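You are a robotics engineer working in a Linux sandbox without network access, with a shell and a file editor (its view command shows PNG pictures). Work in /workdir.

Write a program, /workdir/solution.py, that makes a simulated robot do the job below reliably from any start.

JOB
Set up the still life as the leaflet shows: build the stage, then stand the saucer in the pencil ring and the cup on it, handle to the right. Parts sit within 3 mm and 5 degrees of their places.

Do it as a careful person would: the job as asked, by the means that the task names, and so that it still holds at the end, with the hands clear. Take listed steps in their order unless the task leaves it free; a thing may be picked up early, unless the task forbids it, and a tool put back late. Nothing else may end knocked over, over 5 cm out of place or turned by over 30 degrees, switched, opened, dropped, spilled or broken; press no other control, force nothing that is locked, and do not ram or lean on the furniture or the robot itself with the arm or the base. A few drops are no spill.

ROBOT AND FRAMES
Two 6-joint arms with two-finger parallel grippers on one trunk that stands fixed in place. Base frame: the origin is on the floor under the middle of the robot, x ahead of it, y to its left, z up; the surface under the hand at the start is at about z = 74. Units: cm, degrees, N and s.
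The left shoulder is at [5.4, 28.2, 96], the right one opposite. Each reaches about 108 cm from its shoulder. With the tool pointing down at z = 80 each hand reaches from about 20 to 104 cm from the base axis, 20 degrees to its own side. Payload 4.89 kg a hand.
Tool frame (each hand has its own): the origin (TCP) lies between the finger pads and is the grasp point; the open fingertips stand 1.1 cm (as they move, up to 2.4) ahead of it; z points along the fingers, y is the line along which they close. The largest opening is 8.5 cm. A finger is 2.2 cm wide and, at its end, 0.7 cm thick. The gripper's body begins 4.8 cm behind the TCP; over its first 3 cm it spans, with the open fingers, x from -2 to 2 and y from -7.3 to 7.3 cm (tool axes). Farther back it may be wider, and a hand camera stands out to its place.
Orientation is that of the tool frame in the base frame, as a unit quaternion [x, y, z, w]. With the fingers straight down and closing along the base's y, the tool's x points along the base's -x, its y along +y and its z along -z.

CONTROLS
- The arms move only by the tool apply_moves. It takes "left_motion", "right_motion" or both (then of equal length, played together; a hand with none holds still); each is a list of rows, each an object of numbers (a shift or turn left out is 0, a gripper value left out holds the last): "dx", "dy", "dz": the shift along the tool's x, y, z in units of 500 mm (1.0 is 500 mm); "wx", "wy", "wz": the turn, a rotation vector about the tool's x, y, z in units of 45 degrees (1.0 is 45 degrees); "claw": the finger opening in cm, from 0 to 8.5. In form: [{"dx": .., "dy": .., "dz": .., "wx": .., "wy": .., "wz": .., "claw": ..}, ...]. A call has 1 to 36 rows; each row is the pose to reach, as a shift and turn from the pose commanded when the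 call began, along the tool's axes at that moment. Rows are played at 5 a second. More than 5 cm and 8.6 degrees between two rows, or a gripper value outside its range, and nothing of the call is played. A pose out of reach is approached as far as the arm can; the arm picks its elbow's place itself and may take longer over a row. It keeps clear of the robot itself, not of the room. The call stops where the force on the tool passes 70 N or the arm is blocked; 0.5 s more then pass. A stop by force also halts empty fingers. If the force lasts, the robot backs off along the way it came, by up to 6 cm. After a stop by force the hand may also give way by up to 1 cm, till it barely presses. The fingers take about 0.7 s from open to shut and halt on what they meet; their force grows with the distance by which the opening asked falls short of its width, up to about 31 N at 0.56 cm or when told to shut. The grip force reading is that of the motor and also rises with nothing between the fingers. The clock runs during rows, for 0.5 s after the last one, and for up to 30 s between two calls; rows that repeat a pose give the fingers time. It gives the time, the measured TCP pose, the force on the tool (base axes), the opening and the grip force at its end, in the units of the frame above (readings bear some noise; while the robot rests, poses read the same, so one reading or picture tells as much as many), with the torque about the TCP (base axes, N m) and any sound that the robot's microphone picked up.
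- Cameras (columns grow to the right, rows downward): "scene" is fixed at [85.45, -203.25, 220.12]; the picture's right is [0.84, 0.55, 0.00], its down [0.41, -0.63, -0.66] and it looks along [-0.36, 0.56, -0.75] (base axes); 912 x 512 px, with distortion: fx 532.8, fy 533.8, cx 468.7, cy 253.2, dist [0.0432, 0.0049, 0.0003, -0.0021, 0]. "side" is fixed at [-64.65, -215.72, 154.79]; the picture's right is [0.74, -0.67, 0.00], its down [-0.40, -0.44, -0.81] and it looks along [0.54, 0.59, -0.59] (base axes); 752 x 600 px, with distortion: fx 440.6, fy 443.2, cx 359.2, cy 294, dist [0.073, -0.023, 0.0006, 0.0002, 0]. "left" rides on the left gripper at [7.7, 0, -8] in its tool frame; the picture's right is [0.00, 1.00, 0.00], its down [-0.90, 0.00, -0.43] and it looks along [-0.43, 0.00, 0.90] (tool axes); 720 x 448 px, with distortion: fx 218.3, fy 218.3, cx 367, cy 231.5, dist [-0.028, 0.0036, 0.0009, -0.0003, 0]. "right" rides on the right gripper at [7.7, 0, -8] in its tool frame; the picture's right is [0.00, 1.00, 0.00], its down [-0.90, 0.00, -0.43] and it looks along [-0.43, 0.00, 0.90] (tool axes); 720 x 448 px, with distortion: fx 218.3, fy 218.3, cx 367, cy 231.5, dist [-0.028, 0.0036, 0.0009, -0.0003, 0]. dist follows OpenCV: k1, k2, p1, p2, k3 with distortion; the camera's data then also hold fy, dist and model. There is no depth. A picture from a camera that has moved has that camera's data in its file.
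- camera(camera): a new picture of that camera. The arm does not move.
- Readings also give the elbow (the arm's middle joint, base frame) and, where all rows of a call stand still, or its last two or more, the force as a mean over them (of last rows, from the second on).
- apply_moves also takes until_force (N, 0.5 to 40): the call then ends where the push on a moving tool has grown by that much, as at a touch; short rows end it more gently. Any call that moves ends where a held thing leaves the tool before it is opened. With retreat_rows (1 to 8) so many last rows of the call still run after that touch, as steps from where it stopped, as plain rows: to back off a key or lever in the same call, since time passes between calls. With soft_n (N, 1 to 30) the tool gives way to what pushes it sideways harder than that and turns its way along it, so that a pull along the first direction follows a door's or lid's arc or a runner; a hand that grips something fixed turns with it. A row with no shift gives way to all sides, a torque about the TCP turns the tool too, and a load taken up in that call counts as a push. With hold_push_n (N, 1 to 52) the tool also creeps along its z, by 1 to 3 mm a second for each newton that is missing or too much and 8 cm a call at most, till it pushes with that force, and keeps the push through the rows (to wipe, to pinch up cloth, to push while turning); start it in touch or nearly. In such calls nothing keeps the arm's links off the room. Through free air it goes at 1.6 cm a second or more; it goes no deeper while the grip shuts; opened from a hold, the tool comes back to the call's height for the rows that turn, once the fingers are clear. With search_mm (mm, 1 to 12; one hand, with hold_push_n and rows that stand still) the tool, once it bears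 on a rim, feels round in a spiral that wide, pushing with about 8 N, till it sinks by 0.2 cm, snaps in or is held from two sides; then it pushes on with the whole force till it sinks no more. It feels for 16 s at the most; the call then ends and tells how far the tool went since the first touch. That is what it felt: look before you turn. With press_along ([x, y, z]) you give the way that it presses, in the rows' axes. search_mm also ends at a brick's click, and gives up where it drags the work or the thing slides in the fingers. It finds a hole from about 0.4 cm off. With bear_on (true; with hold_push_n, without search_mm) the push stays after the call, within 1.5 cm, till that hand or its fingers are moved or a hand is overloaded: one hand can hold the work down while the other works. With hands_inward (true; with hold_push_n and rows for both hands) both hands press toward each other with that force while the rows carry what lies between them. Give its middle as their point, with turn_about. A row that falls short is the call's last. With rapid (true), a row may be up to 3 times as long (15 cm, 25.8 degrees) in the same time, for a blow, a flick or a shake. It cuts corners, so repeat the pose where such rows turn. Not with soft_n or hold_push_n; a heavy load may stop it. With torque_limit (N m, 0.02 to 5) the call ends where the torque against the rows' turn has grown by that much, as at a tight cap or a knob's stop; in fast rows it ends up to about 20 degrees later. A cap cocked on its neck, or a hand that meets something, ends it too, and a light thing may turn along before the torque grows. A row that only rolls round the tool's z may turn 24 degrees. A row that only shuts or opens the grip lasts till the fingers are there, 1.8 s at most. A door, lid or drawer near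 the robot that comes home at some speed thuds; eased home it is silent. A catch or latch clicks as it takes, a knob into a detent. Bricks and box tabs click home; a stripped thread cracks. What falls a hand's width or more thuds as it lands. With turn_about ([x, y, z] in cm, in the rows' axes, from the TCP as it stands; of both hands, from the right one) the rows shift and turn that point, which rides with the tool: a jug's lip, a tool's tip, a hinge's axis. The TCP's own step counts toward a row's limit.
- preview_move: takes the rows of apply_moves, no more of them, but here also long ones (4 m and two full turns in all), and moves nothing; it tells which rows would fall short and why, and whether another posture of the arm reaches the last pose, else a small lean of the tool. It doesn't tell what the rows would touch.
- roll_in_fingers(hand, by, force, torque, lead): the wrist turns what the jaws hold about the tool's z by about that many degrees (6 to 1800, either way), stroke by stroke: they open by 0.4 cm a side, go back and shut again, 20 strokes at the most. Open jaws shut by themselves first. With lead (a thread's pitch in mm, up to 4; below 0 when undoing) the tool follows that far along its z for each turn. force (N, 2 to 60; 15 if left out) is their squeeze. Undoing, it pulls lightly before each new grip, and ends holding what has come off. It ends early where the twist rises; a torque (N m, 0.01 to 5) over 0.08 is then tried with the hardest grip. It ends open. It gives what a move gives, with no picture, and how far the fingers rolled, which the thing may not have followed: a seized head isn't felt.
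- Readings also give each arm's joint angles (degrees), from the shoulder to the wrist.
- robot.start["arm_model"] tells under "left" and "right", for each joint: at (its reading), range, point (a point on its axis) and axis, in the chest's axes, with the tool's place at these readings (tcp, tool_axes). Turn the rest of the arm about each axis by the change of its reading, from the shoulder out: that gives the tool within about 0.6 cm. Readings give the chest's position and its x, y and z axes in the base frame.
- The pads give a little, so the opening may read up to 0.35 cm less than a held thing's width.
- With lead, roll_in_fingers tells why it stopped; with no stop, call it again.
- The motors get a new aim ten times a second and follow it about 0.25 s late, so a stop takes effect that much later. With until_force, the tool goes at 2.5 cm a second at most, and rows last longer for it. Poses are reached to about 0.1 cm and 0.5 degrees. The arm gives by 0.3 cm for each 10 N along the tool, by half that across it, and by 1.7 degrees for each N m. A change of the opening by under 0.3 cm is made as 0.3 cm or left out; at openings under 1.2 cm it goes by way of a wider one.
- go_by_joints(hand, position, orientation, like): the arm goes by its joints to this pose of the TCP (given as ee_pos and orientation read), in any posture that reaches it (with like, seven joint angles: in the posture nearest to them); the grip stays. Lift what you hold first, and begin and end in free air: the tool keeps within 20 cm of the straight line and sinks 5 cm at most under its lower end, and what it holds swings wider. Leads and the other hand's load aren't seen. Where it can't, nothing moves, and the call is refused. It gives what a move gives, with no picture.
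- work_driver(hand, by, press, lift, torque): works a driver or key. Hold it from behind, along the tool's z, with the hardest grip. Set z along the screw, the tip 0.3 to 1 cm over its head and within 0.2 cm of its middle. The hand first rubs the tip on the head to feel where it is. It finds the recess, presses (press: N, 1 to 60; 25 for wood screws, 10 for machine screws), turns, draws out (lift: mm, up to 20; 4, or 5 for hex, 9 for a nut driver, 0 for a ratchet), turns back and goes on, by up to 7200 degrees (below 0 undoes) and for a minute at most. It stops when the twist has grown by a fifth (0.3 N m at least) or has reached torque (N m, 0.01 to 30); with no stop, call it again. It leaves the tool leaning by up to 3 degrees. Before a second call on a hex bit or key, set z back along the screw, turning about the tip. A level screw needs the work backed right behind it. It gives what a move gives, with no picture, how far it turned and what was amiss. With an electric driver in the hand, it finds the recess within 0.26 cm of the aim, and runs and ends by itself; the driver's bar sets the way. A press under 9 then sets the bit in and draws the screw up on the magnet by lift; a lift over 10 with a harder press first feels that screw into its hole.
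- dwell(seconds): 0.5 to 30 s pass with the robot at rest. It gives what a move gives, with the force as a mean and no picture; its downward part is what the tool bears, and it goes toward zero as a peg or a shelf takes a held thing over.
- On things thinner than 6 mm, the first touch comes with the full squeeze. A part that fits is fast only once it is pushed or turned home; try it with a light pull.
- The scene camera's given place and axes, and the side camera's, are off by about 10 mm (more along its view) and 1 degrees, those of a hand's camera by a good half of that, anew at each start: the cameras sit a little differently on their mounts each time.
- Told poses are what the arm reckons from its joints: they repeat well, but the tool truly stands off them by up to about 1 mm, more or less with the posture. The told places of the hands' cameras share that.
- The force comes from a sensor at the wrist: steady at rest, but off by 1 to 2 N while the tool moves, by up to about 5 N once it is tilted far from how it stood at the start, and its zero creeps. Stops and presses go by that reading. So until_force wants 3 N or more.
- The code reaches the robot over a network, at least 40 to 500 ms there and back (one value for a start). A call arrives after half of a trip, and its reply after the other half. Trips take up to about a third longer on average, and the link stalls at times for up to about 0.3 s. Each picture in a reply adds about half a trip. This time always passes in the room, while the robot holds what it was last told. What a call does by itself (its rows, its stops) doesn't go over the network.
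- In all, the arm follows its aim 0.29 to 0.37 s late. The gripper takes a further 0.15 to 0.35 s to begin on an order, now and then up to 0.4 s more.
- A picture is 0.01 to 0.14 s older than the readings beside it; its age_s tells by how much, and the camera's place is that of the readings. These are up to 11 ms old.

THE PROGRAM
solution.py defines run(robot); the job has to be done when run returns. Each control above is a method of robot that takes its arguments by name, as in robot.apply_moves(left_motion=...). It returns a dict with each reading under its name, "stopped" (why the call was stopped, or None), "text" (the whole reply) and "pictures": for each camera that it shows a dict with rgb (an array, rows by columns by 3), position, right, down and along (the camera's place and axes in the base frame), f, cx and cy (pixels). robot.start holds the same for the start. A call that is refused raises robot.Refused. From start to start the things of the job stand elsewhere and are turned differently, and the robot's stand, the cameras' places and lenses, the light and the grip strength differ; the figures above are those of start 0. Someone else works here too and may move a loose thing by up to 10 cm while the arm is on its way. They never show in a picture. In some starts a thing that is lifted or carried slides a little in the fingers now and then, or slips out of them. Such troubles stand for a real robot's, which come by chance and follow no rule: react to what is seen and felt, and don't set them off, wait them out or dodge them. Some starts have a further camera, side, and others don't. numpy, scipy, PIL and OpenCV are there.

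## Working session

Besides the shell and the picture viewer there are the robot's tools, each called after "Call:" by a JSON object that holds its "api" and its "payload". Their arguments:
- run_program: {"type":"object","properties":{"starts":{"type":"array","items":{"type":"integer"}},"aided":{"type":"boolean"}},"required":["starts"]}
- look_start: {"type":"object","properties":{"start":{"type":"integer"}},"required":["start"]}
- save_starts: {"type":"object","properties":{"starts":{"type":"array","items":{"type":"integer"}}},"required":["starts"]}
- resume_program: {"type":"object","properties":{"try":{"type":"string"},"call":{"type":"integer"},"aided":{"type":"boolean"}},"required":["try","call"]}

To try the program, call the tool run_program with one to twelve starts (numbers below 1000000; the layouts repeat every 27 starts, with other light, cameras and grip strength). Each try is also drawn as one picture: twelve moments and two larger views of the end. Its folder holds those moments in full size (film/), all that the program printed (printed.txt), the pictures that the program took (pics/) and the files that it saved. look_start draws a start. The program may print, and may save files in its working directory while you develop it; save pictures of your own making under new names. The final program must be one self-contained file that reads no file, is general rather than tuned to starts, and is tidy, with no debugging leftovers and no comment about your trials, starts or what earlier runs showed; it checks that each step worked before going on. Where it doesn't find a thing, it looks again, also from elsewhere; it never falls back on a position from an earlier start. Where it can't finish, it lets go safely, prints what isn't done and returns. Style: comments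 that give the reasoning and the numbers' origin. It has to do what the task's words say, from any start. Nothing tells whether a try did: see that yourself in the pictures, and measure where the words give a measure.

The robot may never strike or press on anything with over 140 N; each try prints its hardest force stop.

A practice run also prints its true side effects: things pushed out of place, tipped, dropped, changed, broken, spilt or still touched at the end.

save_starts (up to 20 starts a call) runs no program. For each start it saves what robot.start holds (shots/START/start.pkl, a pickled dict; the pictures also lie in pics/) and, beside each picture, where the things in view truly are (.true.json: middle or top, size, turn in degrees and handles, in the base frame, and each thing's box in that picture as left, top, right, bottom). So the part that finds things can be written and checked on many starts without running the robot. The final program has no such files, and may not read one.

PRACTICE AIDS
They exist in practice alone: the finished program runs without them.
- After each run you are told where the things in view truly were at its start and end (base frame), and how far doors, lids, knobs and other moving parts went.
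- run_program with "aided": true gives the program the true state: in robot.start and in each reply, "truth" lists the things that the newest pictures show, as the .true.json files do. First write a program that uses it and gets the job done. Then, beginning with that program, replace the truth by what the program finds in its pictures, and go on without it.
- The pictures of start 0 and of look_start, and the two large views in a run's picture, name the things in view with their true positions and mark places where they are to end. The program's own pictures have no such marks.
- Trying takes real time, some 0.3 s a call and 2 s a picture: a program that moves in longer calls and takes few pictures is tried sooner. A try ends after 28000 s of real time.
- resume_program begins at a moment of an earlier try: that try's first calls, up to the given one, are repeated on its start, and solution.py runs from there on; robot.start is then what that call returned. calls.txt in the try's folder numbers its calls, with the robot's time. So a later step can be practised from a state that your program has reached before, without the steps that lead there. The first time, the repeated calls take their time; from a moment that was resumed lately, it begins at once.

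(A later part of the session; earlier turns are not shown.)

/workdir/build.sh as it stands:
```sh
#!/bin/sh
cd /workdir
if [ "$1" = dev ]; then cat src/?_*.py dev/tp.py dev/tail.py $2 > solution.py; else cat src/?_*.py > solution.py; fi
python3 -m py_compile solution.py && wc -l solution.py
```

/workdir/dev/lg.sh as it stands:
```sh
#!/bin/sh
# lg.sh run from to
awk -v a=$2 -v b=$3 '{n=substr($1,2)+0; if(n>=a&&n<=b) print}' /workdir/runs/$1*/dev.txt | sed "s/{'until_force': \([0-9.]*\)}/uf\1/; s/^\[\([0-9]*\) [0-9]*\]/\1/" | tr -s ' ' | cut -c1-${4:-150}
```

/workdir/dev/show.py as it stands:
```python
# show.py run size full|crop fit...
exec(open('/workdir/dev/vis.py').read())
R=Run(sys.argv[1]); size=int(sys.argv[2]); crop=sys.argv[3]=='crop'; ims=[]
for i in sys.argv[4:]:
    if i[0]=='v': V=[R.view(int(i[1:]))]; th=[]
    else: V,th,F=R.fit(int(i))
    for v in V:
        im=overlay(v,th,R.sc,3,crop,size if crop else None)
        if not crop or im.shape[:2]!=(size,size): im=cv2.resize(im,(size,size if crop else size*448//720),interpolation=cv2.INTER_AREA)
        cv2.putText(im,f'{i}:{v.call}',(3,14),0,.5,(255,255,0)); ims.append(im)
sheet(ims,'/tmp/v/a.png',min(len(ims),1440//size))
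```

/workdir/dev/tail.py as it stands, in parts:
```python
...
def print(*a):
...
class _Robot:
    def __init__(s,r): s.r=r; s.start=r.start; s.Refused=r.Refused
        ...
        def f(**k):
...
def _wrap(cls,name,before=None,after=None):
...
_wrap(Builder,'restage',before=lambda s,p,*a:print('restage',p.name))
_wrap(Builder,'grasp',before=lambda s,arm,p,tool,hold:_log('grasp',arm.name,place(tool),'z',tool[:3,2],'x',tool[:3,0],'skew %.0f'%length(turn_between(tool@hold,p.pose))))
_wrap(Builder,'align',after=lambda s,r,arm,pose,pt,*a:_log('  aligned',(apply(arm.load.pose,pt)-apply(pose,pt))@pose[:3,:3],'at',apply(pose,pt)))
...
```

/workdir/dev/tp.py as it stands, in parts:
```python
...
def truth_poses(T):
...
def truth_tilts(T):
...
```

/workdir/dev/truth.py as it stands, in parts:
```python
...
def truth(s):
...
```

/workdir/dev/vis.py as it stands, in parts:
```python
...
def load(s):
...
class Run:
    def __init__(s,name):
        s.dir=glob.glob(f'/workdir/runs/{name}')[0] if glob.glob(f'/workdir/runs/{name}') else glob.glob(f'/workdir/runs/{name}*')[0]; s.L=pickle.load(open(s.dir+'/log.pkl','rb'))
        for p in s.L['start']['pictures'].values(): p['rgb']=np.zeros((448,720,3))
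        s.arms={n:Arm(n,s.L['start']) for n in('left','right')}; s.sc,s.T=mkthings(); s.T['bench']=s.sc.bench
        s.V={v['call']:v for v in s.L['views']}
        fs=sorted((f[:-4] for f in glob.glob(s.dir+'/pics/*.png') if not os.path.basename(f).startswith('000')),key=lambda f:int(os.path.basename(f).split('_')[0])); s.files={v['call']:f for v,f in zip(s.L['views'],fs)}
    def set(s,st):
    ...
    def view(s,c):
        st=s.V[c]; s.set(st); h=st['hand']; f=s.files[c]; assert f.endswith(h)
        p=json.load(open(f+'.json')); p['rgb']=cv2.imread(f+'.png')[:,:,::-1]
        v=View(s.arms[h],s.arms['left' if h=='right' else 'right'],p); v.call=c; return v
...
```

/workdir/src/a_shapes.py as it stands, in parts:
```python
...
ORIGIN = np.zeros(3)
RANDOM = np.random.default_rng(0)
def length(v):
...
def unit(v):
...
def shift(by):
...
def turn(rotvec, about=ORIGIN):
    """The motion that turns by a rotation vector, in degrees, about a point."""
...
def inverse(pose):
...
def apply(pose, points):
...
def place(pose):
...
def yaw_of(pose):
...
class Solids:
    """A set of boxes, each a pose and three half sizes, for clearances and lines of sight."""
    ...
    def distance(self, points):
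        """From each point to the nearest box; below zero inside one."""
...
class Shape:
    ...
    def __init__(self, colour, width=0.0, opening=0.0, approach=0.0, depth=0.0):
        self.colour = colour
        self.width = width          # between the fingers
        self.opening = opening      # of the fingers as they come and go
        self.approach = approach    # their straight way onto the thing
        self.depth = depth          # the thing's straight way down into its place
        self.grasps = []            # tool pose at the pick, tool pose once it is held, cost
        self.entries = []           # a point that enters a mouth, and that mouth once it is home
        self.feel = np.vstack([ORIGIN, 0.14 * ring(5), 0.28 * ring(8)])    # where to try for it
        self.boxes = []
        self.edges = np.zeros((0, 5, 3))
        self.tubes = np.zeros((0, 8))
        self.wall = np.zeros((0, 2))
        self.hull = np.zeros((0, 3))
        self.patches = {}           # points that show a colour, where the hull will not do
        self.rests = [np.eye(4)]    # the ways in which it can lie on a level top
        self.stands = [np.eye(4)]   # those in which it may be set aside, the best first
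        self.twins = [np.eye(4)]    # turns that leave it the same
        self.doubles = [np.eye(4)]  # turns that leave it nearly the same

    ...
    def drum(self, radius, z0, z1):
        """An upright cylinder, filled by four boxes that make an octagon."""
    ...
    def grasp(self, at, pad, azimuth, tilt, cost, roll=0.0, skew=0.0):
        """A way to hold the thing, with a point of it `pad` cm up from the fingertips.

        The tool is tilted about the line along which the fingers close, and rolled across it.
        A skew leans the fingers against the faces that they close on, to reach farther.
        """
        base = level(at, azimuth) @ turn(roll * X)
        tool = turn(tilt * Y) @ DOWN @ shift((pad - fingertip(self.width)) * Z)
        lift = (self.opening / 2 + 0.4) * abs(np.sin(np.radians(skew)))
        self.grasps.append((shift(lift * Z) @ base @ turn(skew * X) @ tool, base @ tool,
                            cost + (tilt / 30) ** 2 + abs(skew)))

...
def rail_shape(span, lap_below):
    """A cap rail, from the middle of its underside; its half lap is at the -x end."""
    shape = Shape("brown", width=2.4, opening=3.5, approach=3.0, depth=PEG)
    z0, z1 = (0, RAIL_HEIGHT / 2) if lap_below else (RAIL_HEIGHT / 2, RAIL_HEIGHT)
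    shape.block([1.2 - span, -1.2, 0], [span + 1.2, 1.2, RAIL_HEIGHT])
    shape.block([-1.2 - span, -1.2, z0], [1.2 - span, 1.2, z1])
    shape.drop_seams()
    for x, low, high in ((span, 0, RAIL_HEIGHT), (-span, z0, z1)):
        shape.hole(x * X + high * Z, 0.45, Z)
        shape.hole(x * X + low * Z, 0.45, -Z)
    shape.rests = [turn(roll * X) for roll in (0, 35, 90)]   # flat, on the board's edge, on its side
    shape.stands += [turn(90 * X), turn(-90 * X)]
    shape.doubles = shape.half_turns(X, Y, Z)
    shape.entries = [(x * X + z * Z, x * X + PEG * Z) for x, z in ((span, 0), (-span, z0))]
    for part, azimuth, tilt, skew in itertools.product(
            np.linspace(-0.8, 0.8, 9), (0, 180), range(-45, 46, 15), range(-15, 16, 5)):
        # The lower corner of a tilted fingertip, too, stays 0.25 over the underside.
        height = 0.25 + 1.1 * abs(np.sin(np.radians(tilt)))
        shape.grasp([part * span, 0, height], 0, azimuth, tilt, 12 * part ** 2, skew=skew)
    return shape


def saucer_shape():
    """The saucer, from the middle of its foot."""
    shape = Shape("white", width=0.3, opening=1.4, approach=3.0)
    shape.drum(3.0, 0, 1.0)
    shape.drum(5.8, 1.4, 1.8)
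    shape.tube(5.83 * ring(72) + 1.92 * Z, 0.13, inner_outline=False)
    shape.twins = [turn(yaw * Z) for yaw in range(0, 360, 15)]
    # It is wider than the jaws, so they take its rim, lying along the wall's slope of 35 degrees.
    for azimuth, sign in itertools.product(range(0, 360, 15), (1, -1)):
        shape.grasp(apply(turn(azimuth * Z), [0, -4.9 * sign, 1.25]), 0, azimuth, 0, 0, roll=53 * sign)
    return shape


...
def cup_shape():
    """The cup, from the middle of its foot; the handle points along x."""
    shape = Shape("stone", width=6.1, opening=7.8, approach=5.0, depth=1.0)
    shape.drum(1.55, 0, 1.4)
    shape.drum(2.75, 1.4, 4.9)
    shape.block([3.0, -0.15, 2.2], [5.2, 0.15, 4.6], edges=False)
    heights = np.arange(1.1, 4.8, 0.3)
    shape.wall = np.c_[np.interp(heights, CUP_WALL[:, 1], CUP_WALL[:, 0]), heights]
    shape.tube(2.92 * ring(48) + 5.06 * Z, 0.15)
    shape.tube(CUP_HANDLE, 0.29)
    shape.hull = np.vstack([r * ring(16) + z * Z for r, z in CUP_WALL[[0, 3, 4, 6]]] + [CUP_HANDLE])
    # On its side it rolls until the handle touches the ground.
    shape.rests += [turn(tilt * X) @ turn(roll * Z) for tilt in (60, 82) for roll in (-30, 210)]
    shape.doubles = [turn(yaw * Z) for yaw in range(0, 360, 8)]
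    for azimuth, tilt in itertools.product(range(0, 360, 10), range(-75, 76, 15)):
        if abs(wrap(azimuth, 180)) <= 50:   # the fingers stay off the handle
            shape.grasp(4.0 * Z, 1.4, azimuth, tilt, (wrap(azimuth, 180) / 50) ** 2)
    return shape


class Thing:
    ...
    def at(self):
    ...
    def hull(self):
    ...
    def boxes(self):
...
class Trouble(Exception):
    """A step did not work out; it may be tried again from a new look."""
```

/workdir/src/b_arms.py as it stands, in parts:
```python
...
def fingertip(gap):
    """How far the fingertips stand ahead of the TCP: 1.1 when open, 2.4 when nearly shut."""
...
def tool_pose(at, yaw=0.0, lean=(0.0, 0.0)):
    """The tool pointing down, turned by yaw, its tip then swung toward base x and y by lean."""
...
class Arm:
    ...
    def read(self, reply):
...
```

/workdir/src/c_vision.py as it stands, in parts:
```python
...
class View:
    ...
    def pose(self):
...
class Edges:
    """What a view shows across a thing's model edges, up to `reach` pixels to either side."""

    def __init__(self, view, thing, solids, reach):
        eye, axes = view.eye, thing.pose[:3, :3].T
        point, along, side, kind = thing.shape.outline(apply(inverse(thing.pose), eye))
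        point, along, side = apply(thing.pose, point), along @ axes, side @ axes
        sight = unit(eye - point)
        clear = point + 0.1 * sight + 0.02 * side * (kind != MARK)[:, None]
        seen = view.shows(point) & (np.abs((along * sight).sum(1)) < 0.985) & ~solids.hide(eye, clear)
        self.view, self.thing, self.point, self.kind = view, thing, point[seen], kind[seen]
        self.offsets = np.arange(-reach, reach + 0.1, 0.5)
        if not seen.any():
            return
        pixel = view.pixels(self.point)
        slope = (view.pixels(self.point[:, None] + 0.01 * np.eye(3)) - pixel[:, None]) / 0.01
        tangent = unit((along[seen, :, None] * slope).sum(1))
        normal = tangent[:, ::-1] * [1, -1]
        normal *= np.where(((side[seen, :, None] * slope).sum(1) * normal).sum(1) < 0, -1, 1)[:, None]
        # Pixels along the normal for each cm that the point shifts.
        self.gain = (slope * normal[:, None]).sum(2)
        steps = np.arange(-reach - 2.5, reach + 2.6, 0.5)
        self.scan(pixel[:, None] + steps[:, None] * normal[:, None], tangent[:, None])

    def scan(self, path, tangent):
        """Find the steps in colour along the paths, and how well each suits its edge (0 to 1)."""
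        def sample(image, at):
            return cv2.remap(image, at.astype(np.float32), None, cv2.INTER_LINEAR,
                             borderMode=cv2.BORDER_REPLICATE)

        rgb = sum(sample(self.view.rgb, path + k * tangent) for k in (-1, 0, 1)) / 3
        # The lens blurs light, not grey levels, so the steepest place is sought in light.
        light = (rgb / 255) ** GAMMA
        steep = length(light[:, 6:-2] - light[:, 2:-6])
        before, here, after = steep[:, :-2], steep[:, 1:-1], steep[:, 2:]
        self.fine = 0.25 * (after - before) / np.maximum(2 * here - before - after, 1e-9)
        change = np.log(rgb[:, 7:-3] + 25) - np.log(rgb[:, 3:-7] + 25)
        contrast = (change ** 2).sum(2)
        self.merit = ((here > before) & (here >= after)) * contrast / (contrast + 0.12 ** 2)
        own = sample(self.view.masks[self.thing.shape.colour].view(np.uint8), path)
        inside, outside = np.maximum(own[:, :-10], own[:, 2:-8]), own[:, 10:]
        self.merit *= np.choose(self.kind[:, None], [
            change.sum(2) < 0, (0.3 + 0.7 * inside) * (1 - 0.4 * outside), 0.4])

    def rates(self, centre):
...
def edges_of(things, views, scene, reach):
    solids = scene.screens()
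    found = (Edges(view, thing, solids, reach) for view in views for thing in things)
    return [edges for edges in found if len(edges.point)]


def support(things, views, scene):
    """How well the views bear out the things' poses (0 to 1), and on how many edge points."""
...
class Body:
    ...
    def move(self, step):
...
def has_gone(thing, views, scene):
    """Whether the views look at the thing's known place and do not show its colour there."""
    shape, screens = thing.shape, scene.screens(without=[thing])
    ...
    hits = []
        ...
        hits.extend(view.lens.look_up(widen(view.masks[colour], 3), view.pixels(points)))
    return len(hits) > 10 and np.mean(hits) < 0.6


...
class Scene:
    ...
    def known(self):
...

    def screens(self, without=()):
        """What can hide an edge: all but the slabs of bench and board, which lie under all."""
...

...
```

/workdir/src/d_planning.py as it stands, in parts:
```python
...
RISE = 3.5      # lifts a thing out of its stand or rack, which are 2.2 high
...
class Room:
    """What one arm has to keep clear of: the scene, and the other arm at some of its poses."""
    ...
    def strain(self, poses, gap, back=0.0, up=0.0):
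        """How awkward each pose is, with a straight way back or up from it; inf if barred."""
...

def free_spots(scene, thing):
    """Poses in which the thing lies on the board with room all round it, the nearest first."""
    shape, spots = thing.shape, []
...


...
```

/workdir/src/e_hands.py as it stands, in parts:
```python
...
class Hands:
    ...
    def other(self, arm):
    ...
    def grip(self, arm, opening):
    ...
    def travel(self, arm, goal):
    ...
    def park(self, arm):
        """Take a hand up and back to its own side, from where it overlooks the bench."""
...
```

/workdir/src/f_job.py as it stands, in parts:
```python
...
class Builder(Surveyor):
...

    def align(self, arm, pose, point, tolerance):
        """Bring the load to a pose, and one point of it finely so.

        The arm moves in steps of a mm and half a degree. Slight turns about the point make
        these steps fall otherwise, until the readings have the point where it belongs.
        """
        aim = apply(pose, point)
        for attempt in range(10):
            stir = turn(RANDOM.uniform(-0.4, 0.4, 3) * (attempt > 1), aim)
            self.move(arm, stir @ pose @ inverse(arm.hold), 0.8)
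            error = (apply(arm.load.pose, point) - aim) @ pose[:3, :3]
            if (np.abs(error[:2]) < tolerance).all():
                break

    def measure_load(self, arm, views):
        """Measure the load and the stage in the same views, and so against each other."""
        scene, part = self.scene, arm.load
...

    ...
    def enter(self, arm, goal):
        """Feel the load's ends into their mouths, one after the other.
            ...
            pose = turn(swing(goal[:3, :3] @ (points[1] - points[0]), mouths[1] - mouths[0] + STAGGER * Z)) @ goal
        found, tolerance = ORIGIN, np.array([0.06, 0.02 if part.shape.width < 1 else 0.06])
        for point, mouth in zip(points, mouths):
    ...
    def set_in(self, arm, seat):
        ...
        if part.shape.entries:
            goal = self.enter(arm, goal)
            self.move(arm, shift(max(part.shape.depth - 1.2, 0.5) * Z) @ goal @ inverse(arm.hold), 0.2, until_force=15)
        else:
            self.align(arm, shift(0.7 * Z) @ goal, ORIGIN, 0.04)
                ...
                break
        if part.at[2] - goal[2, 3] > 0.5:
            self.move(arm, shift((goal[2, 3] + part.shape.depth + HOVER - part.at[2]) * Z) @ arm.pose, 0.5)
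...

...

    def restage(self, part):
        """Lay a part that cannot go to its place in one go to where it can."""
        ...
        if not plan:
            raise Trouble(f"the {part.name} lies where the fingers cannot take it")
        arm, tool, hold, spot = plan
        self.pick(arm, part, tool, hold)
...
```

```bash
cd /workdir; python3 - <<'E'
import re
s=open('dev/vis.py').read()
s=s.replace("s.V={v['call']:v for v in s.L['views']}","s.V={v['call']:v for v in s.L['views']}\n        fs=sorted((f[:-4] for f in glob.glob(s.dir+'/pics/*.png') if not os.path.basename(f).startswith('000')),key=lambda f:int(os.path.basename(f).split('_')[0])); s.files={v['call']:f for v,f in zip(s.L['views'],fs)}")
s=s.replace("f=f'{s.dir}/pics/{c:03d}_{h}'","f=s.files[c]; assert f.endswith(h)")
open('dev/vis.py','w').write(s)
E
grep -n "fit#\|seek#\|===" runs/010_start23/dev.txt | tail -42 | cut -c1-190
```

```text
170:[278 688] fit#77 [275, 277, 278] [0.69] short err [ 0.03 -0.03  0.12] [  0.2  -0.5 179.9]
171:[278 688] fit#78 [275, 277, 278] [0.75 0.88 0.49 0.69 0.71] short err [ 0.05 -0.03  0.08] [ 0.5  0.1 -0.1] floor err [ 0.13 -0.07 -0.01] [ 0.  -0.   0.1]
179:[289 710] fit#79 [288, 289] [0.76 0.69] floor err [ 0.14 -0.06  0.01] [ 0.  -0.   0.1] short err [0.07 0.02 0.09] [ 0.1 -2.5  0.5]
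182:[291 720] === mount short cap rail
183:[298 740] seek#80 short cap rail [293, 295, 298] 0.66 short err [0.01 0.03 0.09] [ 0.7 -2.6  0.3]
186:[301 749] fit#81 [301] [0.74] short err [0.01 0.04 0.09] [ 0.6 -2.6  0.5]
190:[311 771] fit#82 [308, 310, 311] [0.72] floor err [ 0.09 -0.05 -0.01] [ 0.  -0.   0.1]
191:[311 771] fit#83 [308, 310, 311] [0.78] short err [0.04 0.05 0.11] [-0.9 -0.3  0.2]
192:[311 771] fit#84 [308, 310, 311] [0.58] short err [0.06 0.06 0.43] [179.   -2.6   4.3]
193:[311 771] fit#85 [308, 310, 311] [0.63] short err [0.01 0.05 0.13] [  2.9 179.7  -1.1]
194:[311 771] fit#86 [308, 310, 311] [0.69] short err [0.03 0.05 0.12] [   0.4   -1.5 -179.8]
195:[311 771] fit#87 [308, 310, 311] [0.78 0.87 0.53 0.61 0.68] short err [0.04 0.06 0.09] [-0.9 -0.3  0.2] floor err [ 0.11 -0.04 -0.02] [ 0.  -0.   0.1]
205:[327 801] fit#88 [326, 327] [0.72 0.71] floor err [ 0.13  0.   -0.01] [ 0.  -0.   0.1] short err [0.1  0.09 0.04] [-1.7 -1.9 -0.1]
208:[329 809] === mount short cap rail
209:[336 828] seek#89 short cap rail [331, 333, 336] 0.57 short err [0.08 0.02 0.03] [-4.  -1.7 -0.2]
212:[339 836] fit#90 [339] [0.73] short err [0.09 0.05 0.04] [-4.  -1.9 -0. ]
216:[349 856] fit#91 [346, 348, 349] [0.7] floor err [ 0.12 -0.07 -0.01] [ 0.  -0.   0.1]
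217:[349 856] seek#92 stage floor [346, 348, 349] 0.59 floor err [ 0.13 -0.09 -0.02] [ 0. -0.  0.]
218:[349 856] fit#93 [346, 348, 349] [0.74] short err [-0.02 -0.    0.11] [-0.  -0.3  0.2]
219:[349 856] fit#94 [346, 348, 349] [0.65] short err [0.04 0.   0.42] [179.8  -2.5   4.2]
220:[349 856] fit#95 [346, 348, 349] [0.59] short err [-0.03 -0.01  0.45] [  -2.7 -177.9   -1.6]
221:[349 856] fit#96 [346, 348, 349] [0.7] short err [ 0.   -0.01  0.1 ] [   0.4    0.1 -179.8]
222:[349 856] fit#97 [346, 348, 349] [0.74 0.86 0.6  0.62 0.65] short err [-0.   -0.01  0.09] [-0.1 -0.4  0.2] floor err [ 0.14 -0.1  -0.02] [ 0. -0.  0.]
230:[359 876] fit#98 [358, 359] [0.72 0.7 ] floor err [ 0.16 -0.09  0.  ] [ 0. -0. -0.] short err [ 0.01 -0.03  0.11] [ 0.2 -0.1  0.2]
232:[359 876] === mount saucer
233:[367 900] seek#99 saucer [362, 364, 367] 0.81 saucer err [ 0.01  0.02 -0.01] [-0.3 -0.2  0.1]
236:[371 912] fit#100 [371] [0.81] saucer err [0.06 0.04 0.13] [-0.   0.6  0.1]
240:[381 936] fit#101 [378, 380, 381] [0.67] floor err [ 0.15 -0.1   0.02] [ 0.  -0.   0.1]
241:[381 936] fit#102 [378, 380, 381] [0.76] saucer err [ 0.04 -0.03  0.07] [-0.3  8.4 -0.2]
242:[381 936] fit#103 [378, 380, 381] [0.76 0.84 0.4  0.78 0.78] saucer err [ 0.06 -0.06  0.03] [-0.3  8.5 -0.2] floor err [ 0.11 -0.08  0.04] [ 0.  -0.   0.2]
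243:[388 956] fit#104 [385, 387, 388] [0.66] floor err [ 0.11 -0.06  0.05] [ 0.  -0.   0.1]
244:[388 956] fit#105 [385, 387, 388] [0.7] saucer err [0.13 0.03 0.04] [ 0.1 -0.1 -0.6]
245:[388 956] fit#106 [385, 387, 388] [0.7  0.83 0.4  0.67 0.81] saucer err [0.14 0.02 0.  ] [ 0.1 -0.1 -0.6] floor err [ 0.12 -0.05  0.06] [ 0.  -0.   0.1]
249:[395 968] fit#107 [394, 395] [0.7 0.4] floor err [ 0.13 -0.05  0.06] [0.  0.  0.2] saucer err [0.06 0.04 0.01] [-0.2  0.3 -0.2]
251:[395 968] === mount cup
252:[402 987] seek#108 cup [398, 400, 402] 0.6 cup err [-0.02  0.    0.23] [0.2 0.7 0. ]
255:[405 994] fit#109 [405] [0.51] cup err [ 0.02 -0.04  0.12] [0.5 0.2 0.2]
259:[415 1021] fit#110 [412, 414, 415] [0.62] floor err [ 0.13 -0.07  0.06] [0.  0.  0.2]
260:[415 1021] seek#111 stage floor [412, 414, 415] 0.48 floor err [ 0.11 -0.05  0.06] [0.  0.  0.2]
261:[415 1021] fit#112 [412, 414, 415] [0.33] cup err [0.1  0.01 0.07] [ 0.8  0.  -1.5]
262:[415 1021] fit#113 [412, 414, 415] [0.33 0.81 0.41 0.71 0.63] cup err [0.09 0.01 0.05] [ 0.8  0.  -1.5] floor err [ 0.11 -0.05  0.06] [0.  0.  0.2]
266:[422 1034] fit#114 [421, 422] [0.64 0.4 ] floor err [ 0.12 -0.07  0.07] [0.  0.  0.2] cup err [ 0.09 -0.04  0.18] [ 1.  -0.7 -0.1]
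```

```bash
cd /workdir; mkdir -p /tmp/v; python3 dev/show.py 010 360 crop 108 112 107
```

```text
(no output)
```

View /tmp/v/a.png

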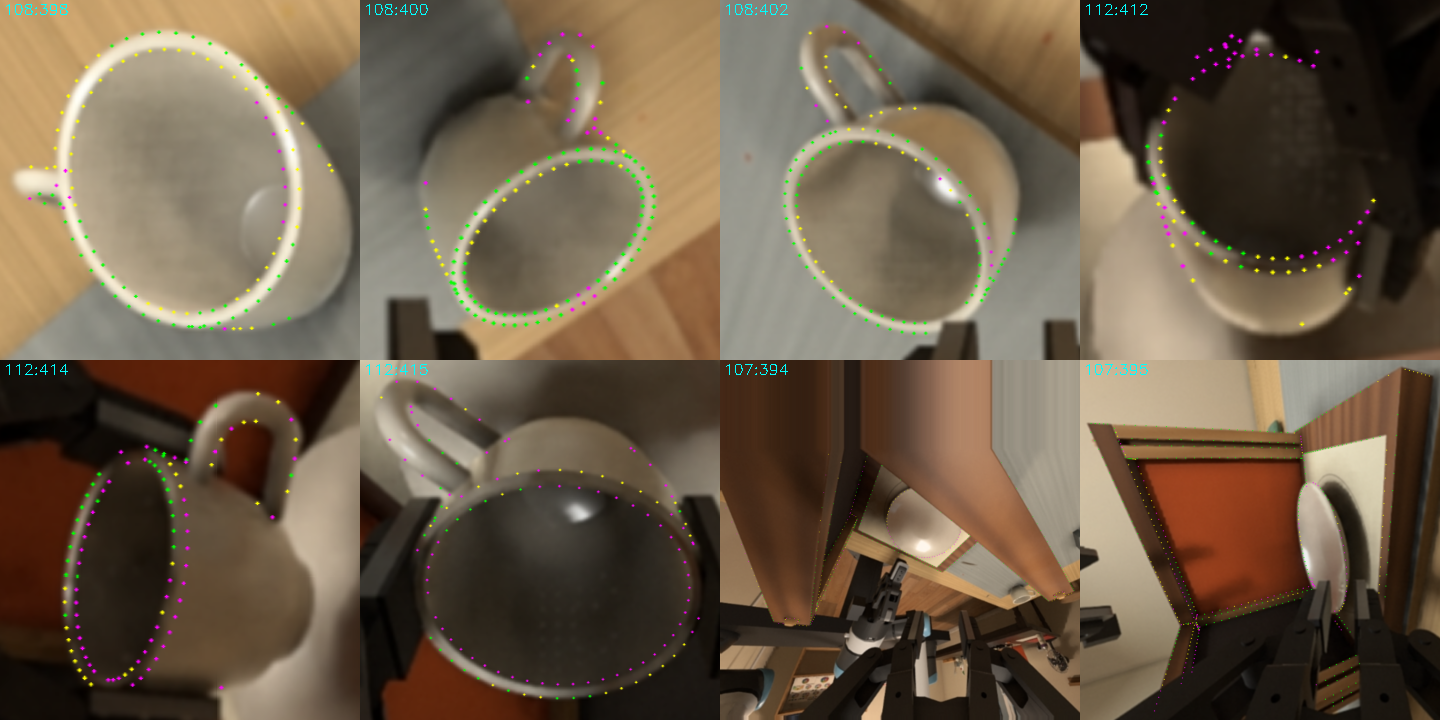

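```bash
cd /workdir; dev/lg.sh 010 278 290 | grep -v "fit#7[4-7]"; echo; dev/lg.sh 010 312 326 | grep -v fit#; echo; dev/lg.sh 010 350 359 | grep -v fit#; grep -n aligned runs/010_start23/dev.txt | cut -c1-100
```

```text
278 fit#72 [275, 277, 278] [0.73] floor err [ 0.14 -0.05 -0.02] [ 0. -0. 0.1]
278 seek#73 stage floor [275, 277, 278] 0.55 floor err [ 0.15 -0.06 -0. ] [ 0. -0. 0.1]
278 fit#78 [275, 277, 278] [0.75 0.88 0.49 0.69 0.71] short err [ 0.05 -0.03 0.08] [ 0.5 0.1 -0.1] floor err [ 0.13 -0.07 -0.01] [ 0. -0. 0.1]
279 aligned [0.01 0.03 0.07] at [67.15 13.25 94.32]
280 l 9 uf4 [74.9 13.13 96.45] F [-1. 0.2 0.1] T [-0.05 -0.14 0.04] gap 2.41 
282 aligned [-0.04 -0.06 0.05] at [82.84 13.01 94.32]
283 l 9 uf4 [75.06 13.22 95.53] F [-1.5 -0.8 0.9] T [ 0.08 -0.2 0. ] gap 2.41 
284 l 5 uf15 [74.97 13.25 95.57] F [-1.1 0. 3.7] T [ 0.05 -0.39 0.02] gap 2.41 
285 l 13 uf8 [74.96 13.22 95.35] F [-1. -0.3 1.7] T [ 0.03 -0.25 0.02] gap 2.41 stopped in row 9 (left hand): the force on the tool changed 
286 l 4 3.5 [74.95 13.1 95.27] F [-1. 0.5 0.8] T [-0.09 -0.15 0.03] gap 3.48 
289 fit#79 [288, 289] [0.76 0.69] floor err [ 0.14 -0.06 0.01] [ 0. -0. 0.1] short err [0.07 0.02 0.09] [ 0.1 -2.5 0.5]
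289 PRINT the short cap rail is 4.9 mm and 2.5 degrees from its place
289 PRINT trouble: the short cap rail is not in its place

314 aligned [ 0.01 -0.02 0.03] at [67.09 13.26 94.31]
315 l 9 uf4 [74.74 13.15 96.58] F [-1.4 0. 0.3] T [-0.01 -0.23 0.01] gap 2.41 
317 aligned [-0.02 -0.01 0.05] at [82.76 12.98 94.31]
318 l 9 uf4 [74.84 13.03 95.76] F [-1.8 0.1 1.3] T [-0.04 -0.19 0.01] gap 2.41 stopped in row 9 (left hand): the force on the tool changed 
320 aligned [-0.02 -0.04 0.05] at [82.65 12.9 94.31]
321 l 9 uf4 [74.78 13.02 95.54] F [-1.2 0.1 2.4] T [ 0.04 -0.01 -0.01] gap 2.41 
322 l 4 uf15 [74.78 13.03 95.47] F [-1.4 0. 1.2] T [ 0.03 -0.12 0.01] gap 2.41 
323 l 12 uf8 [74.84 13.06 95.28] F [-1.1 -0.4 1.3] T [ 0.03 -0.08 0.01] gap 2.41 stopped in row 8 (left hand): the force on the tool changed 
324 l 4 3.5 [74.84 13.06 95.29] F [-1.5 0. 0.5] T [-0.02 -0.24 0.01] gap 3.48 

350 aligned [-0.01 0.03 0.09] at [67.08 13.25 94.31]
351 l 9 uf4 [74.84 13.15 96.47] F [-0.7 -0.5 0.6] T [ 0.07 -0.1 0.03] gap 2.41 
352 aligned [-0.06 0.01 0.09] at [82.8 12.96 94.31]
353 l 9 uf4 [75.03 13.15 95.52] F [-1.4 -0.1 1.8] T [ 0.03 -0.24 0.03] gap 2.41 
354 l 5 uf15 [74.99 13.15 95.54] F [-1. -0.5 4.7] T [ 0.06 -0.32 0.02] gap 2.41 
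355 l 13 uf8 [75.01 13.13 95.32] F [-1. 0.2 1.7] T [-0.02 -0.14 0.02] gap 2.41 stopped in row 8 (left hand): the force on the tool changed 
356 l 4 3.5 [75.02 13.13 95.33] F [-0.7 -0.1 1.1] T [ 0.01 -0.12 0.01] gap 3.48 
359 PRINT the short cap rail is 1.7 mm and 0.4 degrees from its place
359 === mount saucer
41:[63 171]   aligned [0.03 0.04 0.02] at [79.85 14.02 77.57]
67:[105 270]   aligned [ 0.02 -0.03 -0.04] at [67.15 13.27 77.57]
85:[133 344]   aligned [-0.02  0.02 -0.01] at [82.41 -6.55 77.57]
103:[169 425]   aligned [-0.09 -0.1  -0.03] at [82.41 -5.79 92.58]
105:[179 442]   aligned [-0.05  0.02  0.02] at [82.68 12.26 92.56]
124:[217 533]   aligned [-0.13 -0.04 -0.02] at [81.91 13.1  92.52]
126:[219 537]   aligned [-0.02  0.01  0.06] at [67.89 13.28 92.51]
148:[248 611]   aligned [0.06 0.04 0.07] at [82.42 -6.57 94.32]
150:[250 616]   aligned [-0.05  0.01 -0.07] at [82.73 13.05 94.3 ]
172:[279 692]   aligned [0.01 0.03 0.07] at [67.15 13.25 94.32]
174:[282 698]   aligned [-0.04 -0.06  0.05] at [82.84 13.01 94.32]
196:[314 777]   aligned [ 0.01 -0.02  0.03] at [67.09 13.26 94.31]
198:[317 783]   aligned [-0.02 -0.01  0.05] at [82.76 12.98 94.31]
200:[320 789]   aligned [-0.02 -0.04  0.05] at [82.65 12.9  94.31]
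223:[350 860]   aligned [-0.01  0.03  0.09] at [67.08 13.25 94.31]
225:[352 864]   aligned [-0.06  0.01  0.09] at [82.8  12.96 94.31]
246:[390 960]   aligned [-0.01 -0.02 -0.02] at [73.56  2.86 77.98]
263:[417 1027]   aligned [-0.02  0.    0.07] at [73.55  2.86 78.38]
```

```bash
cd /workdir; ls runs/008_start0; tail -30 runs/008_start0/solution.py; head -60 runs/008_start0/printed.txt | cut -c1-150
```

```text
calls.txt
film
film.png
log.pkl
pics
printed.txt
solution.py
    q2=np.arctan2(u,v)-np.arctan2(39.2*np.sin(q4),42.5+39.2*np.cos(q4))
    ph=np.arctan2(-a[2],a@f); q5=q2+q4-ph
    q6=flip*np.arccos(-sg*z@n)
    q7=sg*np.arctan2(np.cross(-a,R[:,0])@(-z),-a@R[:,0])
    return np.degrees([-sg*hd,q2,0,q4,q5,q6,q7]),d
def run(robot):
    b=Bot(robot); log=[]
    p,R=b.pose('left'); R=DOWN.copy()
    def go(P,Q,tag,pic=False,n=None,**kw):
        nonlocal p,R
        P=np.array(P,float); d=R.T@(P-p); w=np.degrees(Rot.from_matrix(R.T@Q).as_rotvec())
        n=n or int(max(1,np.ceil(np.linalg.norm(d)/4),np.ceil(np.linalg.norm(w)/8)))
        rows=[dict(zip(('dx','dy','dz','wx','wy','wz'),map(float,list(d*k/n/50)+list(w*k/n/45)))) for k in range(1,n+1)]
        b.last=robot.apply_moves(left_motion=rows+rows[-1:],**kw); p,R=P,Q
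        e=dict(tag=tag,P=P,Q=Q,pos=b.last['left_ee_pos'],q=b.last['left_orientation'],j=b.last['left_joint angles'])
        if pic:
            c=robot.camera(camera='left')['pictures']['left']; e['cam']={k:v for k,v in c.items() if k!='rgb'}
        log.append(e)
    go([75,10,105],DOWN,'a',True)
    for i in range(1,12): go([75,10,105],rot(Z,.15*i)@DOWN,'yaw',True)
    Q=rot(Z,37)@rot(X,-30)@DOWN
    go([75,10,105],Q,'b',True)
    for ax,nm in((Z,'z'),(X,'x')):
        for i in range(1,14): go([75,10,105],rot(ax,.15*i)@Q,'r'+nm,True)
    go([75,10,105],Q,'b',True)
    for ax,nm in((X,'x'),(Y,'y'),(Z,'z')):
        for i in range(1,16): go(np.array([75,10,105])+ax*.02*i,Q,'t'+nm)
    for i in range(1,21): go(np.array([75,10,105])+Y*.02*i+Z*(i%2),Q,'zig')
    pickle.dump(log,open('log.pkl','wb'))
    print(robot.preview_move(left_motion=[dict(dx=.01234,wx=.0123),dict(dx=-.91234)])['text'])
left hand would fall short: row 2 (row 2: joint 3 at its end (1 is at the shoulder); short by 12.9 cm and 0.0 degrees; no clear posture reaches the la
```

```bash
cd /workdir; python3 - <<'E'
import pickle,numpy as np
from scipy.spatial.transform import Rotation as R
np.set_printoptions(precision=2,suppress=True,linewidth=170)
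L=pickle.load(open('runs/008_start0/log.pkl','rb'))
for tag in ('yaw','rz','rx'):
    print(tag,np.array([ (R.from_quat(e['q'])*R.from_matrix(e['Q']).inv()).as_rotvec(degrees=True) for e in L if e['tag']==tag]).T)
for tag in ('tx','ty','tz','zig'):
    print(tag,np.array([e['pos']-np.array([75,10,105]) for e in L if e['tag']==tag]).T)
print(L[3]['q'],L[3]['cam'])
E
```

```text
yaw [[-0.11 -0.11 -0.11 -0.11 -0.11 -0.11 -0.11 -0.11 -0.11 -0.11 -0.11]
 [-0.11 -0.11 -0.12 -0.12 -0.12 -0.12 -0.12 -0.12 -0.12 -0.12 -0.12]
 [-0.15  0.16  0.01 -0.14 -0.29  0.13 -0.02 -0.17  0.14 -0.01 -0.16]]
rz [[-0.12 -0.12 -0.12 -0.11 -0.11 -0.04 -0.04 -0.04 -0.13 -0.1  -0.1  -0.1  -0.13]
 [-0.28 -0.28 -0.38 -0.38 -0.38 -0.35 -0.35 -0.35 -0.26 -0.36 -0.36 -0.36 -0.36]
 [-0.13 -0.28  0.08 -0.07 -0.22  0.13 -0.02 -0.17  0.17  0.04 -0.11 -0.26  0.08]]
rx [[ 0.18  0.03 -0.12 -0.27 -0.01 -0.16 -0.31  0.06 -0.19  0.02 -0.13  0.01 -0.14]
 [-0.04 -0.04 -0.04 -0.04 -0.13 -0.13 -0.13  0.16  0.12 -0.26 -0.26 -0.01 -0.01]
 [-0.14 -0.14 -0.14 -0.14 -0.1  -0.1  -0.1  -0.11 -0.12 -0.1  -0.1  -0.02 -0.02]]
tx [[-0.01 -0.01  0.04  0.04  0.14  0.14  0.14  0.14  0.22  0.22  0.22  0.22  0.29  0.3   0.39]
 [ 0.05  0.05 -0.02 -0.01  0.05  0.05  0.05  0.05  0.03  0.03  0.03  0.03  0.09  0.1   0.01]
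 [ 0.11  0.11  0.01  0.02  0.02  0.02  0.02  0.02  0.03  0.04  0.04  0.04  0.04  0.04  0.05]]
ty [[ 0.09  0.09  0.09  0.09  0.04  0.04  0.04  0.04  0.04  0.04  0.07  0.07  0.07  0.07  0.07]
 [ 0.06  0.06  0.06  0.06  0.15  0.15  0.15  0.15  0.15  0.15  0.26  0.25  0.25  0.25  0.25]
 [-0.01 -0.01 -0.01 -0.01 -0.03 -0.04 -0.04 -0.04 -0.04 -0.04  0.06  0.04  0.04  0.04  0.05]]
tz [[0.09 0.09 0.07 0.07 0.07 0.07 0.07 0.08 0.08 0.08 0.08 0.08 0.07 0.07 0.07]
 [0.01 0.01 0.05 0.05 0.05 0.05 0.05 0.01 0.01 0.01 0.01 0.01 0.03 0.03 0.03]
 [0.04 0.05 0.15 0.14 0.15 0.15 0.15 0.26 0.26 0.26 0.26 0.26 0.36 0.35 0.35]]
zig [[ 0.08  0.09  0.08  0.05  0.02  0.01  0.    0.08  0.07  0.06  0.05  0.    0.   -0.01  0.01  0.06  0.04  0.05  0.05  0.03]
 [ 0.02  0.02  0.02  0.03  0.09  0.09  0.08  0.15  0.11  0.11  0.13  0.22  0.21  0.21  0.21  0.21  0.23  0.22  0.24  0.22]
 [ 1.07  0.09  1.06  0.07  1.05  0.05  1.06  0.08  1.07  0.06  1.04  0.11  1.02  0.09  1.06  0.03  1.03  0.06  1.07  0.04]]
[-0.004, 1.0, -0.001, 0.001] {'position': array([ 67.24,  10.  , 113.09]), 'right': array([-0.01,  1.  , -0.  ]), 'down': array([0.9 , 0.01, 0.43]), 'along': array([ 0.43,  0.  , -0.9 ]), 'f': 218.3, 'cx': 367.0, 'cy': 231.5, 'fy': 218.3, 'dist': array([-0.03,  0.  ,  0.  , -0.  ,  0.  ]), 'model': 'radial', 'age_s': 0.021}
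```

```bash
cd /workdir; cat /tmp/t4.py 2>/dev/null; cat dev/truth.py; python3 - <<'E'
exec(open('/workdir/dev/vis.py').read())
for s in range(27):
    T={}
    for f in glob.glob(f'shots/{s}/pics/*.true.json'):
        d=json.load(open(f)); d=d['things'] if isinstance(d,dict) else d
        for t in d: T[t['name']]=t
    P=truth_poses(T.values()); tl=truth_tilts(T.values()); B=inverse(P['board'])
    o=f"{s:2d} board {P['board'][:2,3]} "
    for k in('long','short'):
        if k in P and (tl[k]>3 or P[k][0,3]>88): o+=f"| {k} {apply(P[k],.7*Z)} rel {apply(B,apply(P[k],.7*Z))[:2]} yaw {yaw_of(B@P[k]):.0f} tilt {tl[k]}"
    if '|' in o: print(o)
E
```

```text
exec(open('/workdir/dev/vis.py').read())
sys.path.insert(0,'/workdir/dev'); from truth import truth
for s in map(int,sys.argv[1:]):
    st=pickle.load(open(f'/workdir/shots/{s}/start.pkl','rb')); tr=truth(s); P=truth_poses(tr); tl=truth_tilts(tr)
    if 'board' not in P: P['board']=P['orange']@shift([-31,-12.9,0])
    arms=[Arm(n,st) for n in('left','right')]; sc,T=mkthings()
    for k in T: T[k].pose=P.get(k)
    for i in range(3): sc.posts[i].pose=P['board']@shift([-25-7*i,10,2.1])
    B=P['board']; sc.backdrop.pose=B; sc.bench.pose=level([98.3,B[1,3]-1,74],-90); sc.bench.shape.block([-61,-40.5,-4],[61,40.5,0],edges=False)
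    t0=time.time(); o=[]
    def show(k,goals):
        p=plan_move(sc,arms,T[k],goals) if T[k].pose is not None else None
        if p: o.append(f"{k[:2]}:{p[0].name[0]}{length(swing(p[1][:3,2],-Z)):.0f}/{length(turn_between(p[1]@p[2],T[k].pose)):.0f}"); T[k].pose=p[3]
        else: o.append(k.upper()+f'({tl.get(k)})'); T[k].pose=goals[0]
        sc.mounted.append(T[k])
    show('post0',[sc.floor.pose@shift(x)@t for x in SOCKETS for t in sc.posts[0].shape.twins])
    path=floor_path(sc,arms[1])
    if path is None: o.append('NOPATH'); F=B@shift([0,-5,2])
    else: F=path[-1]; o.append(f'path{len(path)}'+str(place(inverse(B)@F)[:2].round()))
    sc.posts[0].pose=F@shift(SOCKETS[0]); sc.floor.pose=F
    for k,g in(('post1',shift(SOCKETS[1])),('post2',shift(SOCKETS[2])),('orange',shift([0,7.8,0])),('black',level([-9.8,0,0],90)),('long',shift([0,7.8,15])),('short',level([-9.8,0,15],-90)),('saucer',shift(PENCIL_RING)),('cup',shift(PENCIL_RING+.4*Z))):
        show(k,[F@g@t for t in T[k].shape.twins])
    print(s,*o,round(time.time()-t0))
import json,glob
def truth(s):
    d={}
    for f in sorted(glob.glob(f'/workdir/shots/{s}/pics/*.true.json')):
        for t in json.load(open(f))['things']:
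            d[(t['name'],tuple(t['centre']) if 'centre' in t else None)]=t
    return list(d.values())
if __name__=='__main__':
    import pickle
    for s in range(27):
        st=pickle.load(open(f'/workdir/shots/{s}/start.pkl','rb'))
        print('---',s,st['left_ee_pos'],st['right_ee_pos'],list(st['pictures']), st['chest position'], st['pictures']['left']['f'],st['pictures']['left']['rgb'].shape)
        for t in sorted(truth(s),key=lambda t:t['name']):
            print('  ',t['name'][:18].ljust(18),t.get('centre'),t['size'],t['yaw'],t['tilt'],t['foot_top_z'],{k:v for k,v in t.items() if k not in('name','centre','size','yaw','tilt','foot_top_z','box')} or '')
 0 board [79.7  4.2] | long [101.1 -30.1  75.2] rel [35.71 18.96] yaw 166 tilt 33Traceback (most recent call last):
  File "<stdin>", line 7, in <module>
KeyError: 'board'
```

```bash
cd /workdir; python3 - <<'E'
exec(open('/workdir/dev/vis.py').read())
sys.path.insert(0,'/workdir/dev'); from truth import truth
for s in range(27):
    T=truth(s); P=truth_poses(T); tl=truth_tilts(T)
    if 'board' not in P: P['board']=P['orange']@shift([-31,-12.9,0])
    B=inverse(P['board'])
    o=f"{s:2d} board {P['board'][:2,3]} "
    for k in('long','short'):
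        if k in P and (tl[k]>12 or P[k][0,3]>92): o+=f"| {k} {apply(P[k],.7*Z)} rel {apply(B,apply(P[k],.7*Z))[:2]} yaw {yaw_of(B@P[k]):.0f} tilt {tl[k]}"
    if '|' in o: print(o)
E
```

```text
 0 board [79.7  4.2] | long [101.1 -30.1  75.2] rel [35.71 18.96] yaw 166 tilt 33
 5 board [81.3  1.8] | short [96.2 27.  75.9] rel [-25.2  14.9] yaw -10 tilt 0
 8 board [81.36  0.87] | short [98.7 34.3 75.3] rel [-33.12  17.92] yaw 4 tilt 37
10 board [85.5   4.98] | long [ 94.  -32.   75.9] rel [37.38  6.56] yaw 12 tilt 0
13 board [78.39  4.13] | long [101.1 -33.1  74.7] rel [36.42 24.  ] yaw 176 tilt 0
14 board [79.43 -0.37] | long [101.9 -27.7  74.7] rel [28.1  21.51] yaw 3 tilt 0
19 board [81.05 -2.99] | long [ 96.1 -31.7  75.2] rel [27.29 17.49] yaw 0 tilt 34
21 board [81.29  6.63] | long [100.1 -31.7  74.7] rel [37.65 20.14] yaw -166 tilt 0
24 board [81.8  1. ] | short [97.4 29.6 75.9] rel [-28.6  15.6] yaw -12 tilt 0
```

```bash
cd /workdir; cat > dev/ed.py <<'E'
def sub(f,a,b):
    f='/workdir/'+f; s=open(f).read(); assert s.count(a)==1,(f,s.count(a),a[:70]); open(f,'w').write(s.replace(a,b))
def between(f,a,z,b):
    f='/workdir/'+f; s=open(f).read(); assert s.count(a)==1,(f,s.count(a),a); i=s.index(a); j=s.index(z,i+len(a)) if z else len(s); open(f,'w').write(s[:i]+b+s[j:])
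A,B,C,D,E,F=('src/%s.py'%n for n in('a_shapes','b_arms','c_vision','d_planning','e_hands','f_job'))
E
python3 - <<'EOF'
exec(open('/workdir/dev/ed.py').read())
sub(A,"""        self.boxes = []
        self.edges""","""        self.bias = ORIGIN          # how far it is held to one side on its last way down
        self.boxes = []
        self.edges""")
sub(A,"lift = (self.opening / 2 + 0.4) * abs","lift = self.opening / 2 * abs")
sub(A,"""    for part, azimuth, tilt, skew in itertools.product(
""","""    # The holes have 0.75 mm of play each, enough for one lap's shoulder to land on the other lap.
    shape.bias = ORIGIN if lap_below else 0.15 * (X - Y)
    for part, azimuth, tilt, skew in itertools.product(
""")
sub(A,"""    # It is wider than the jaws, so they take its rim, lying along the wall's slope of 35 degrees.
""","""    # It is wider than the jaws, so they take its rim. They come 8 degrees steeper than its wall,
    # which keeps the hand off the bench.
""")
sub(A,"""        shape.grasp(apply(turn(azimuth * Z), [0, -4.9 * sign, 1.25]), 0, azimuth, 0, 0, roll=53 * sign)""",
"""        rim = apply(turn(azimuth * Z), [0, -4.9 * sign, 1.15])
        shape.grasp(rim, 0, azimuth, 0, 0, roll=61 * sign, skew=-8 * sign)""")
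sub(A,"""    shape.drum(2.75, 1.4, 4.9)
""","""    shape.drum(2.2, 1.4, 2.4)
    shape.drum(2.7, 2.4, 4.9)
""")
sub(C,"def __init__(self, view, thing, solids, reach):","def __init__(self, view, thing, solids, reach, by_colour):")
sub(C,"tangent[:, None])\n\n    def scan(self, path, tangent):","tangent[:, None], by_colour)\n\n    def scan(self, path, tangent, by_colour):")
sub(C,"""        self.merit *= np.choose(self.kind[:, None], [
            change.sum(2) < 0, (0.3 + 0.7 * inside) * (1 - 0.4 * outside), 0.4])
""","""        suits = (0.3 + 0.7 * inside) * (1 - 0.4 * outside) if by_colour else 0.8
        self.merit *= np.choose(self.kind[:, None], [change.sum(2) < 0, suits, 0.4])
""")
sub(C,"""    found = (Edges(view, thing, solids, reach) for view in views for thing in things)
""","""    found = (Edges(view, thing, solids, reach, not scene.shades(thing))
             for view in views for thing in things)
""")
sub(C,"""    return len(hits) > 10 and np.mean(hits) < 0.6
""","""    if len(hits) <= 10 or np.mean(hits) >= 0.6:
        return False
    # Shade and glare change a colour, but they leave the edges.
    return support([thing], views, scene)[0] < 0.5
""")
sub(C,"""    def screens(self, without=()):""","""    def shades(self, thing):
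        \"\"\"Whether a thing is china between the stage's walls, which darken and tint it.\"\"\"
        return (thing in (self.saucer, self.cup) and self.side_panel in self.mounted
                and length(thing.at - self.floor.at) < 12)

    def screens(self, without=()):""")
sub(D,"""def free_spots(scene, thing):""",'''def plan_push(scene, arms, thing):
    """A stroke of the shut fingers that slides a thing clear of what it leans on, or None.

    It leaves 2.3 cm behind the thing, which is room for a finger once the thing has settled.
    Returns the arm and the tool's poses at the stroke's start and end.
    """
    on_board = thing.hull[:, 2].min() > scene.board.at[2] - 0.4
    others = Solids(box for t in scene.known() if t not in (thing, scene.bench, scene.backdrop)
                    for box in t.boxes()[bool(on_board) and t is scene.board:])
    across = unit(np.cross(Z, thing.pose[:3, 0]))
    strokes = []
    for way in ring(16) if thing in (scene.saucer, scene.cup) else (across, -across):
        rear = thing.middle + way * ((thing.hull - thing.middle) @ way).min()
        enough = [far for far in np.arange(0.5, 7, 0.2) if others.distance(rear + far * way) > 2.3
                  and others.distance(thing.hull + far * way).min() > 0.7]
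        if not enough:
            continue
        # The shut fingers are 1.4 thick; they start 0.6 short of the thing.
        stroke, heading = (enough[0] + 0.6) * way, np.degrees(np.arctan2(way[1], way[0]))
        heights = np.arange(thing.hull[:, 2].min() + 0.15, thing.hull[:, 2].max() - 0.1, 0.05)
        options = np.array(list(itertools.product(heights, range(-16, 17, 2), (-90, 90))))
        starts = np.array([tool_pose([*(rear - 1.3 * way)[:2], z], heading + yaw, lean * way)
                           for z, lean, yaw in options]) @ shift(-fingertip(0) * Z)
        for arm in arms:
            room = Room(scene, arm, without=[thing])
            cost = (room.strain(starts, 0, up=RISE) + room.strain(shift(stroke) @ starts, 0, up=RISE)
                    + 30 * (options[:, 0] - heights[0]) + 0.3 * np.abs(options[:, 1]) + enough[0])
            strokes.append((cost.min(), arm, starts[cost.argmin()], stroke))
    cost, arm, start, stroke = min(strokes, key=lambda s: s[0], default=[np.inf] * 4)
    return (arm, start, shift(stroke) @ start) if np.isfinite(cost) else None


def free_spots(scene, thing):''')
between(F,"    def align(self, arm, pose, point, tolerance):","    def measure_load",'''    def align(self, arm, pose, point, tolerance):
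        """Bring the load to a pose, and one point of it finely so.

        The arm moves in steps of a mm and half a degree. Slight turns about the point make
        these steps fall otherwise, until the readings have the point where it belongs.
        """
        aim = apply(pose, point)
        self.move(arm, pose @ inverse(arm.hold), 0.8)
        for attempt in range(9):
            error = apply(arm.load.pose, point) - aim
            if (np.abs(error @ pose[:3, :2]) < tolerance).all():
                break
            stir = turn(RANDOM.uniform(-0.4, 0.4, 3) * (attempt in (2, 5)), aim)
            self.move(arm, shift(-0.8 * error) @ stir @ arm.pose, 0.8)

''')
sub(F,"0.02 if part.shape.width < 1","0.03 if part.shape.width < 1")
sub(F,"""            goal = self.enter(arm, goal)
            self.move(arm, shift(max(part.shape.depth - 1.2, 0.5) * Z) @ goal @ inverse(arm.hold), 0.2, until_force=15)
""","""            goal = self.enter(arm, goal) @ shift(part.shape.bias)
            self.move(arm, shift((part.shape.depth - 0.9) * Z) @ goal @ inverse(arm.hold), 0.2, until_force=15)
""")
sub(F,"if part.at[2] - goal[2, 3] > 0.5:","if part.at[2] - goal[2, 3] > 0.4:")
sub(F,"""    def restage(self, part):""",'''    def nudge(self, part):
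        """Push a part that the fingers cannot get round to where they can."""
        plan = plan_push(self.scene, self.arms, part)
        if not plan:
            raise Trouble(f"the {part.name} lies where the fingers cannot take it")
        arm, start, end = plan
        self.park(self.other(arm))
        self.grip(arm, 0)
        self.travel(arm, shift(RISE * Z) @ start)
        if self.move(arm, start, 0.3, until_force=4):
            self.move(arm, shift(0.15 * Z) @ arm.pose, 0.3)
        first, stroke = arm.pose, place(end) - place(start)
        self.move(arm, shift(stroke) @ first, 0.2, until_force=6)
        part.pose = arm.pose @ inverse(first) @ shift(-0.6 * unit(stroke)) @ part.pose
        self.move(arm, shift(-unit(stroke)) @ arm.pose, 0.2, until_force=6)
        self.move(arm, shift(RISE * Z) @ arm.pose, 1.0)

    def restage(self, part):''')
sub(F,"""            raise Trouble(f"the {part.name} lies where the fingers cannot take it")
        arm, tool, hold, spot = plan""","""            self.nudge(part)
            return
        arm, tool, hold, spot = plan""")
sub('dev/tail.py',"_wrap(Builder,'grasp'","_wrap(Builder,'nudge',before=lambda s,p,*a:print('nudge',p.name))\n_wrap(Builder,'grasp'")
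EOF
./build.sh dev; python3 /tmp/t4.py 13 14 21 10 16 1
```

```text
2053 solution.py
13 po:l0/0 path65[ 2. -4.] po:l15/0 po:l15/0 or:r20/0 bl:l5/0 lo:r21/15 sh:l0/0 SAUCER(0) cu:r0/0 1
14 po:l0/0 path60[-1. -5.] po:l15/0 po:l15/0 or:r20/0 bl:l5/0 lo:r21/15 sh:l0/0 SAUCER(0) cu:r15/0 2
21 po:l15/0 path40[ 0. -7.] po:l15/0 po:l15/0 or:r25/0 bl:l5/0 lo:r18/10 sh:l0/0 SAUCER(0) cu:r15/0 2
10 po:l15/0 path19[ 2. -9.] po:l30/0 po:l15/0 or:r37/14 bl:l5/0 lo:r15/0 sh:l15/0 SAUCER(0) cu:r15/0 1
16 po:l15/0 path39[ 1. -9.] po:l30/0 po:l15/0 or:r32/12 bl:l5/0 lo:r15/0 sh:l0/0 SAUCER(0) cu:r0/0 2
1 po:l0/0 path47[ 0. -7.] po:l15/0 po:l15/0 or:r30/4 bl:l5/0 lo:r15/0 sh:l0/0 SAUCER(23) cu:r0/0 2
```

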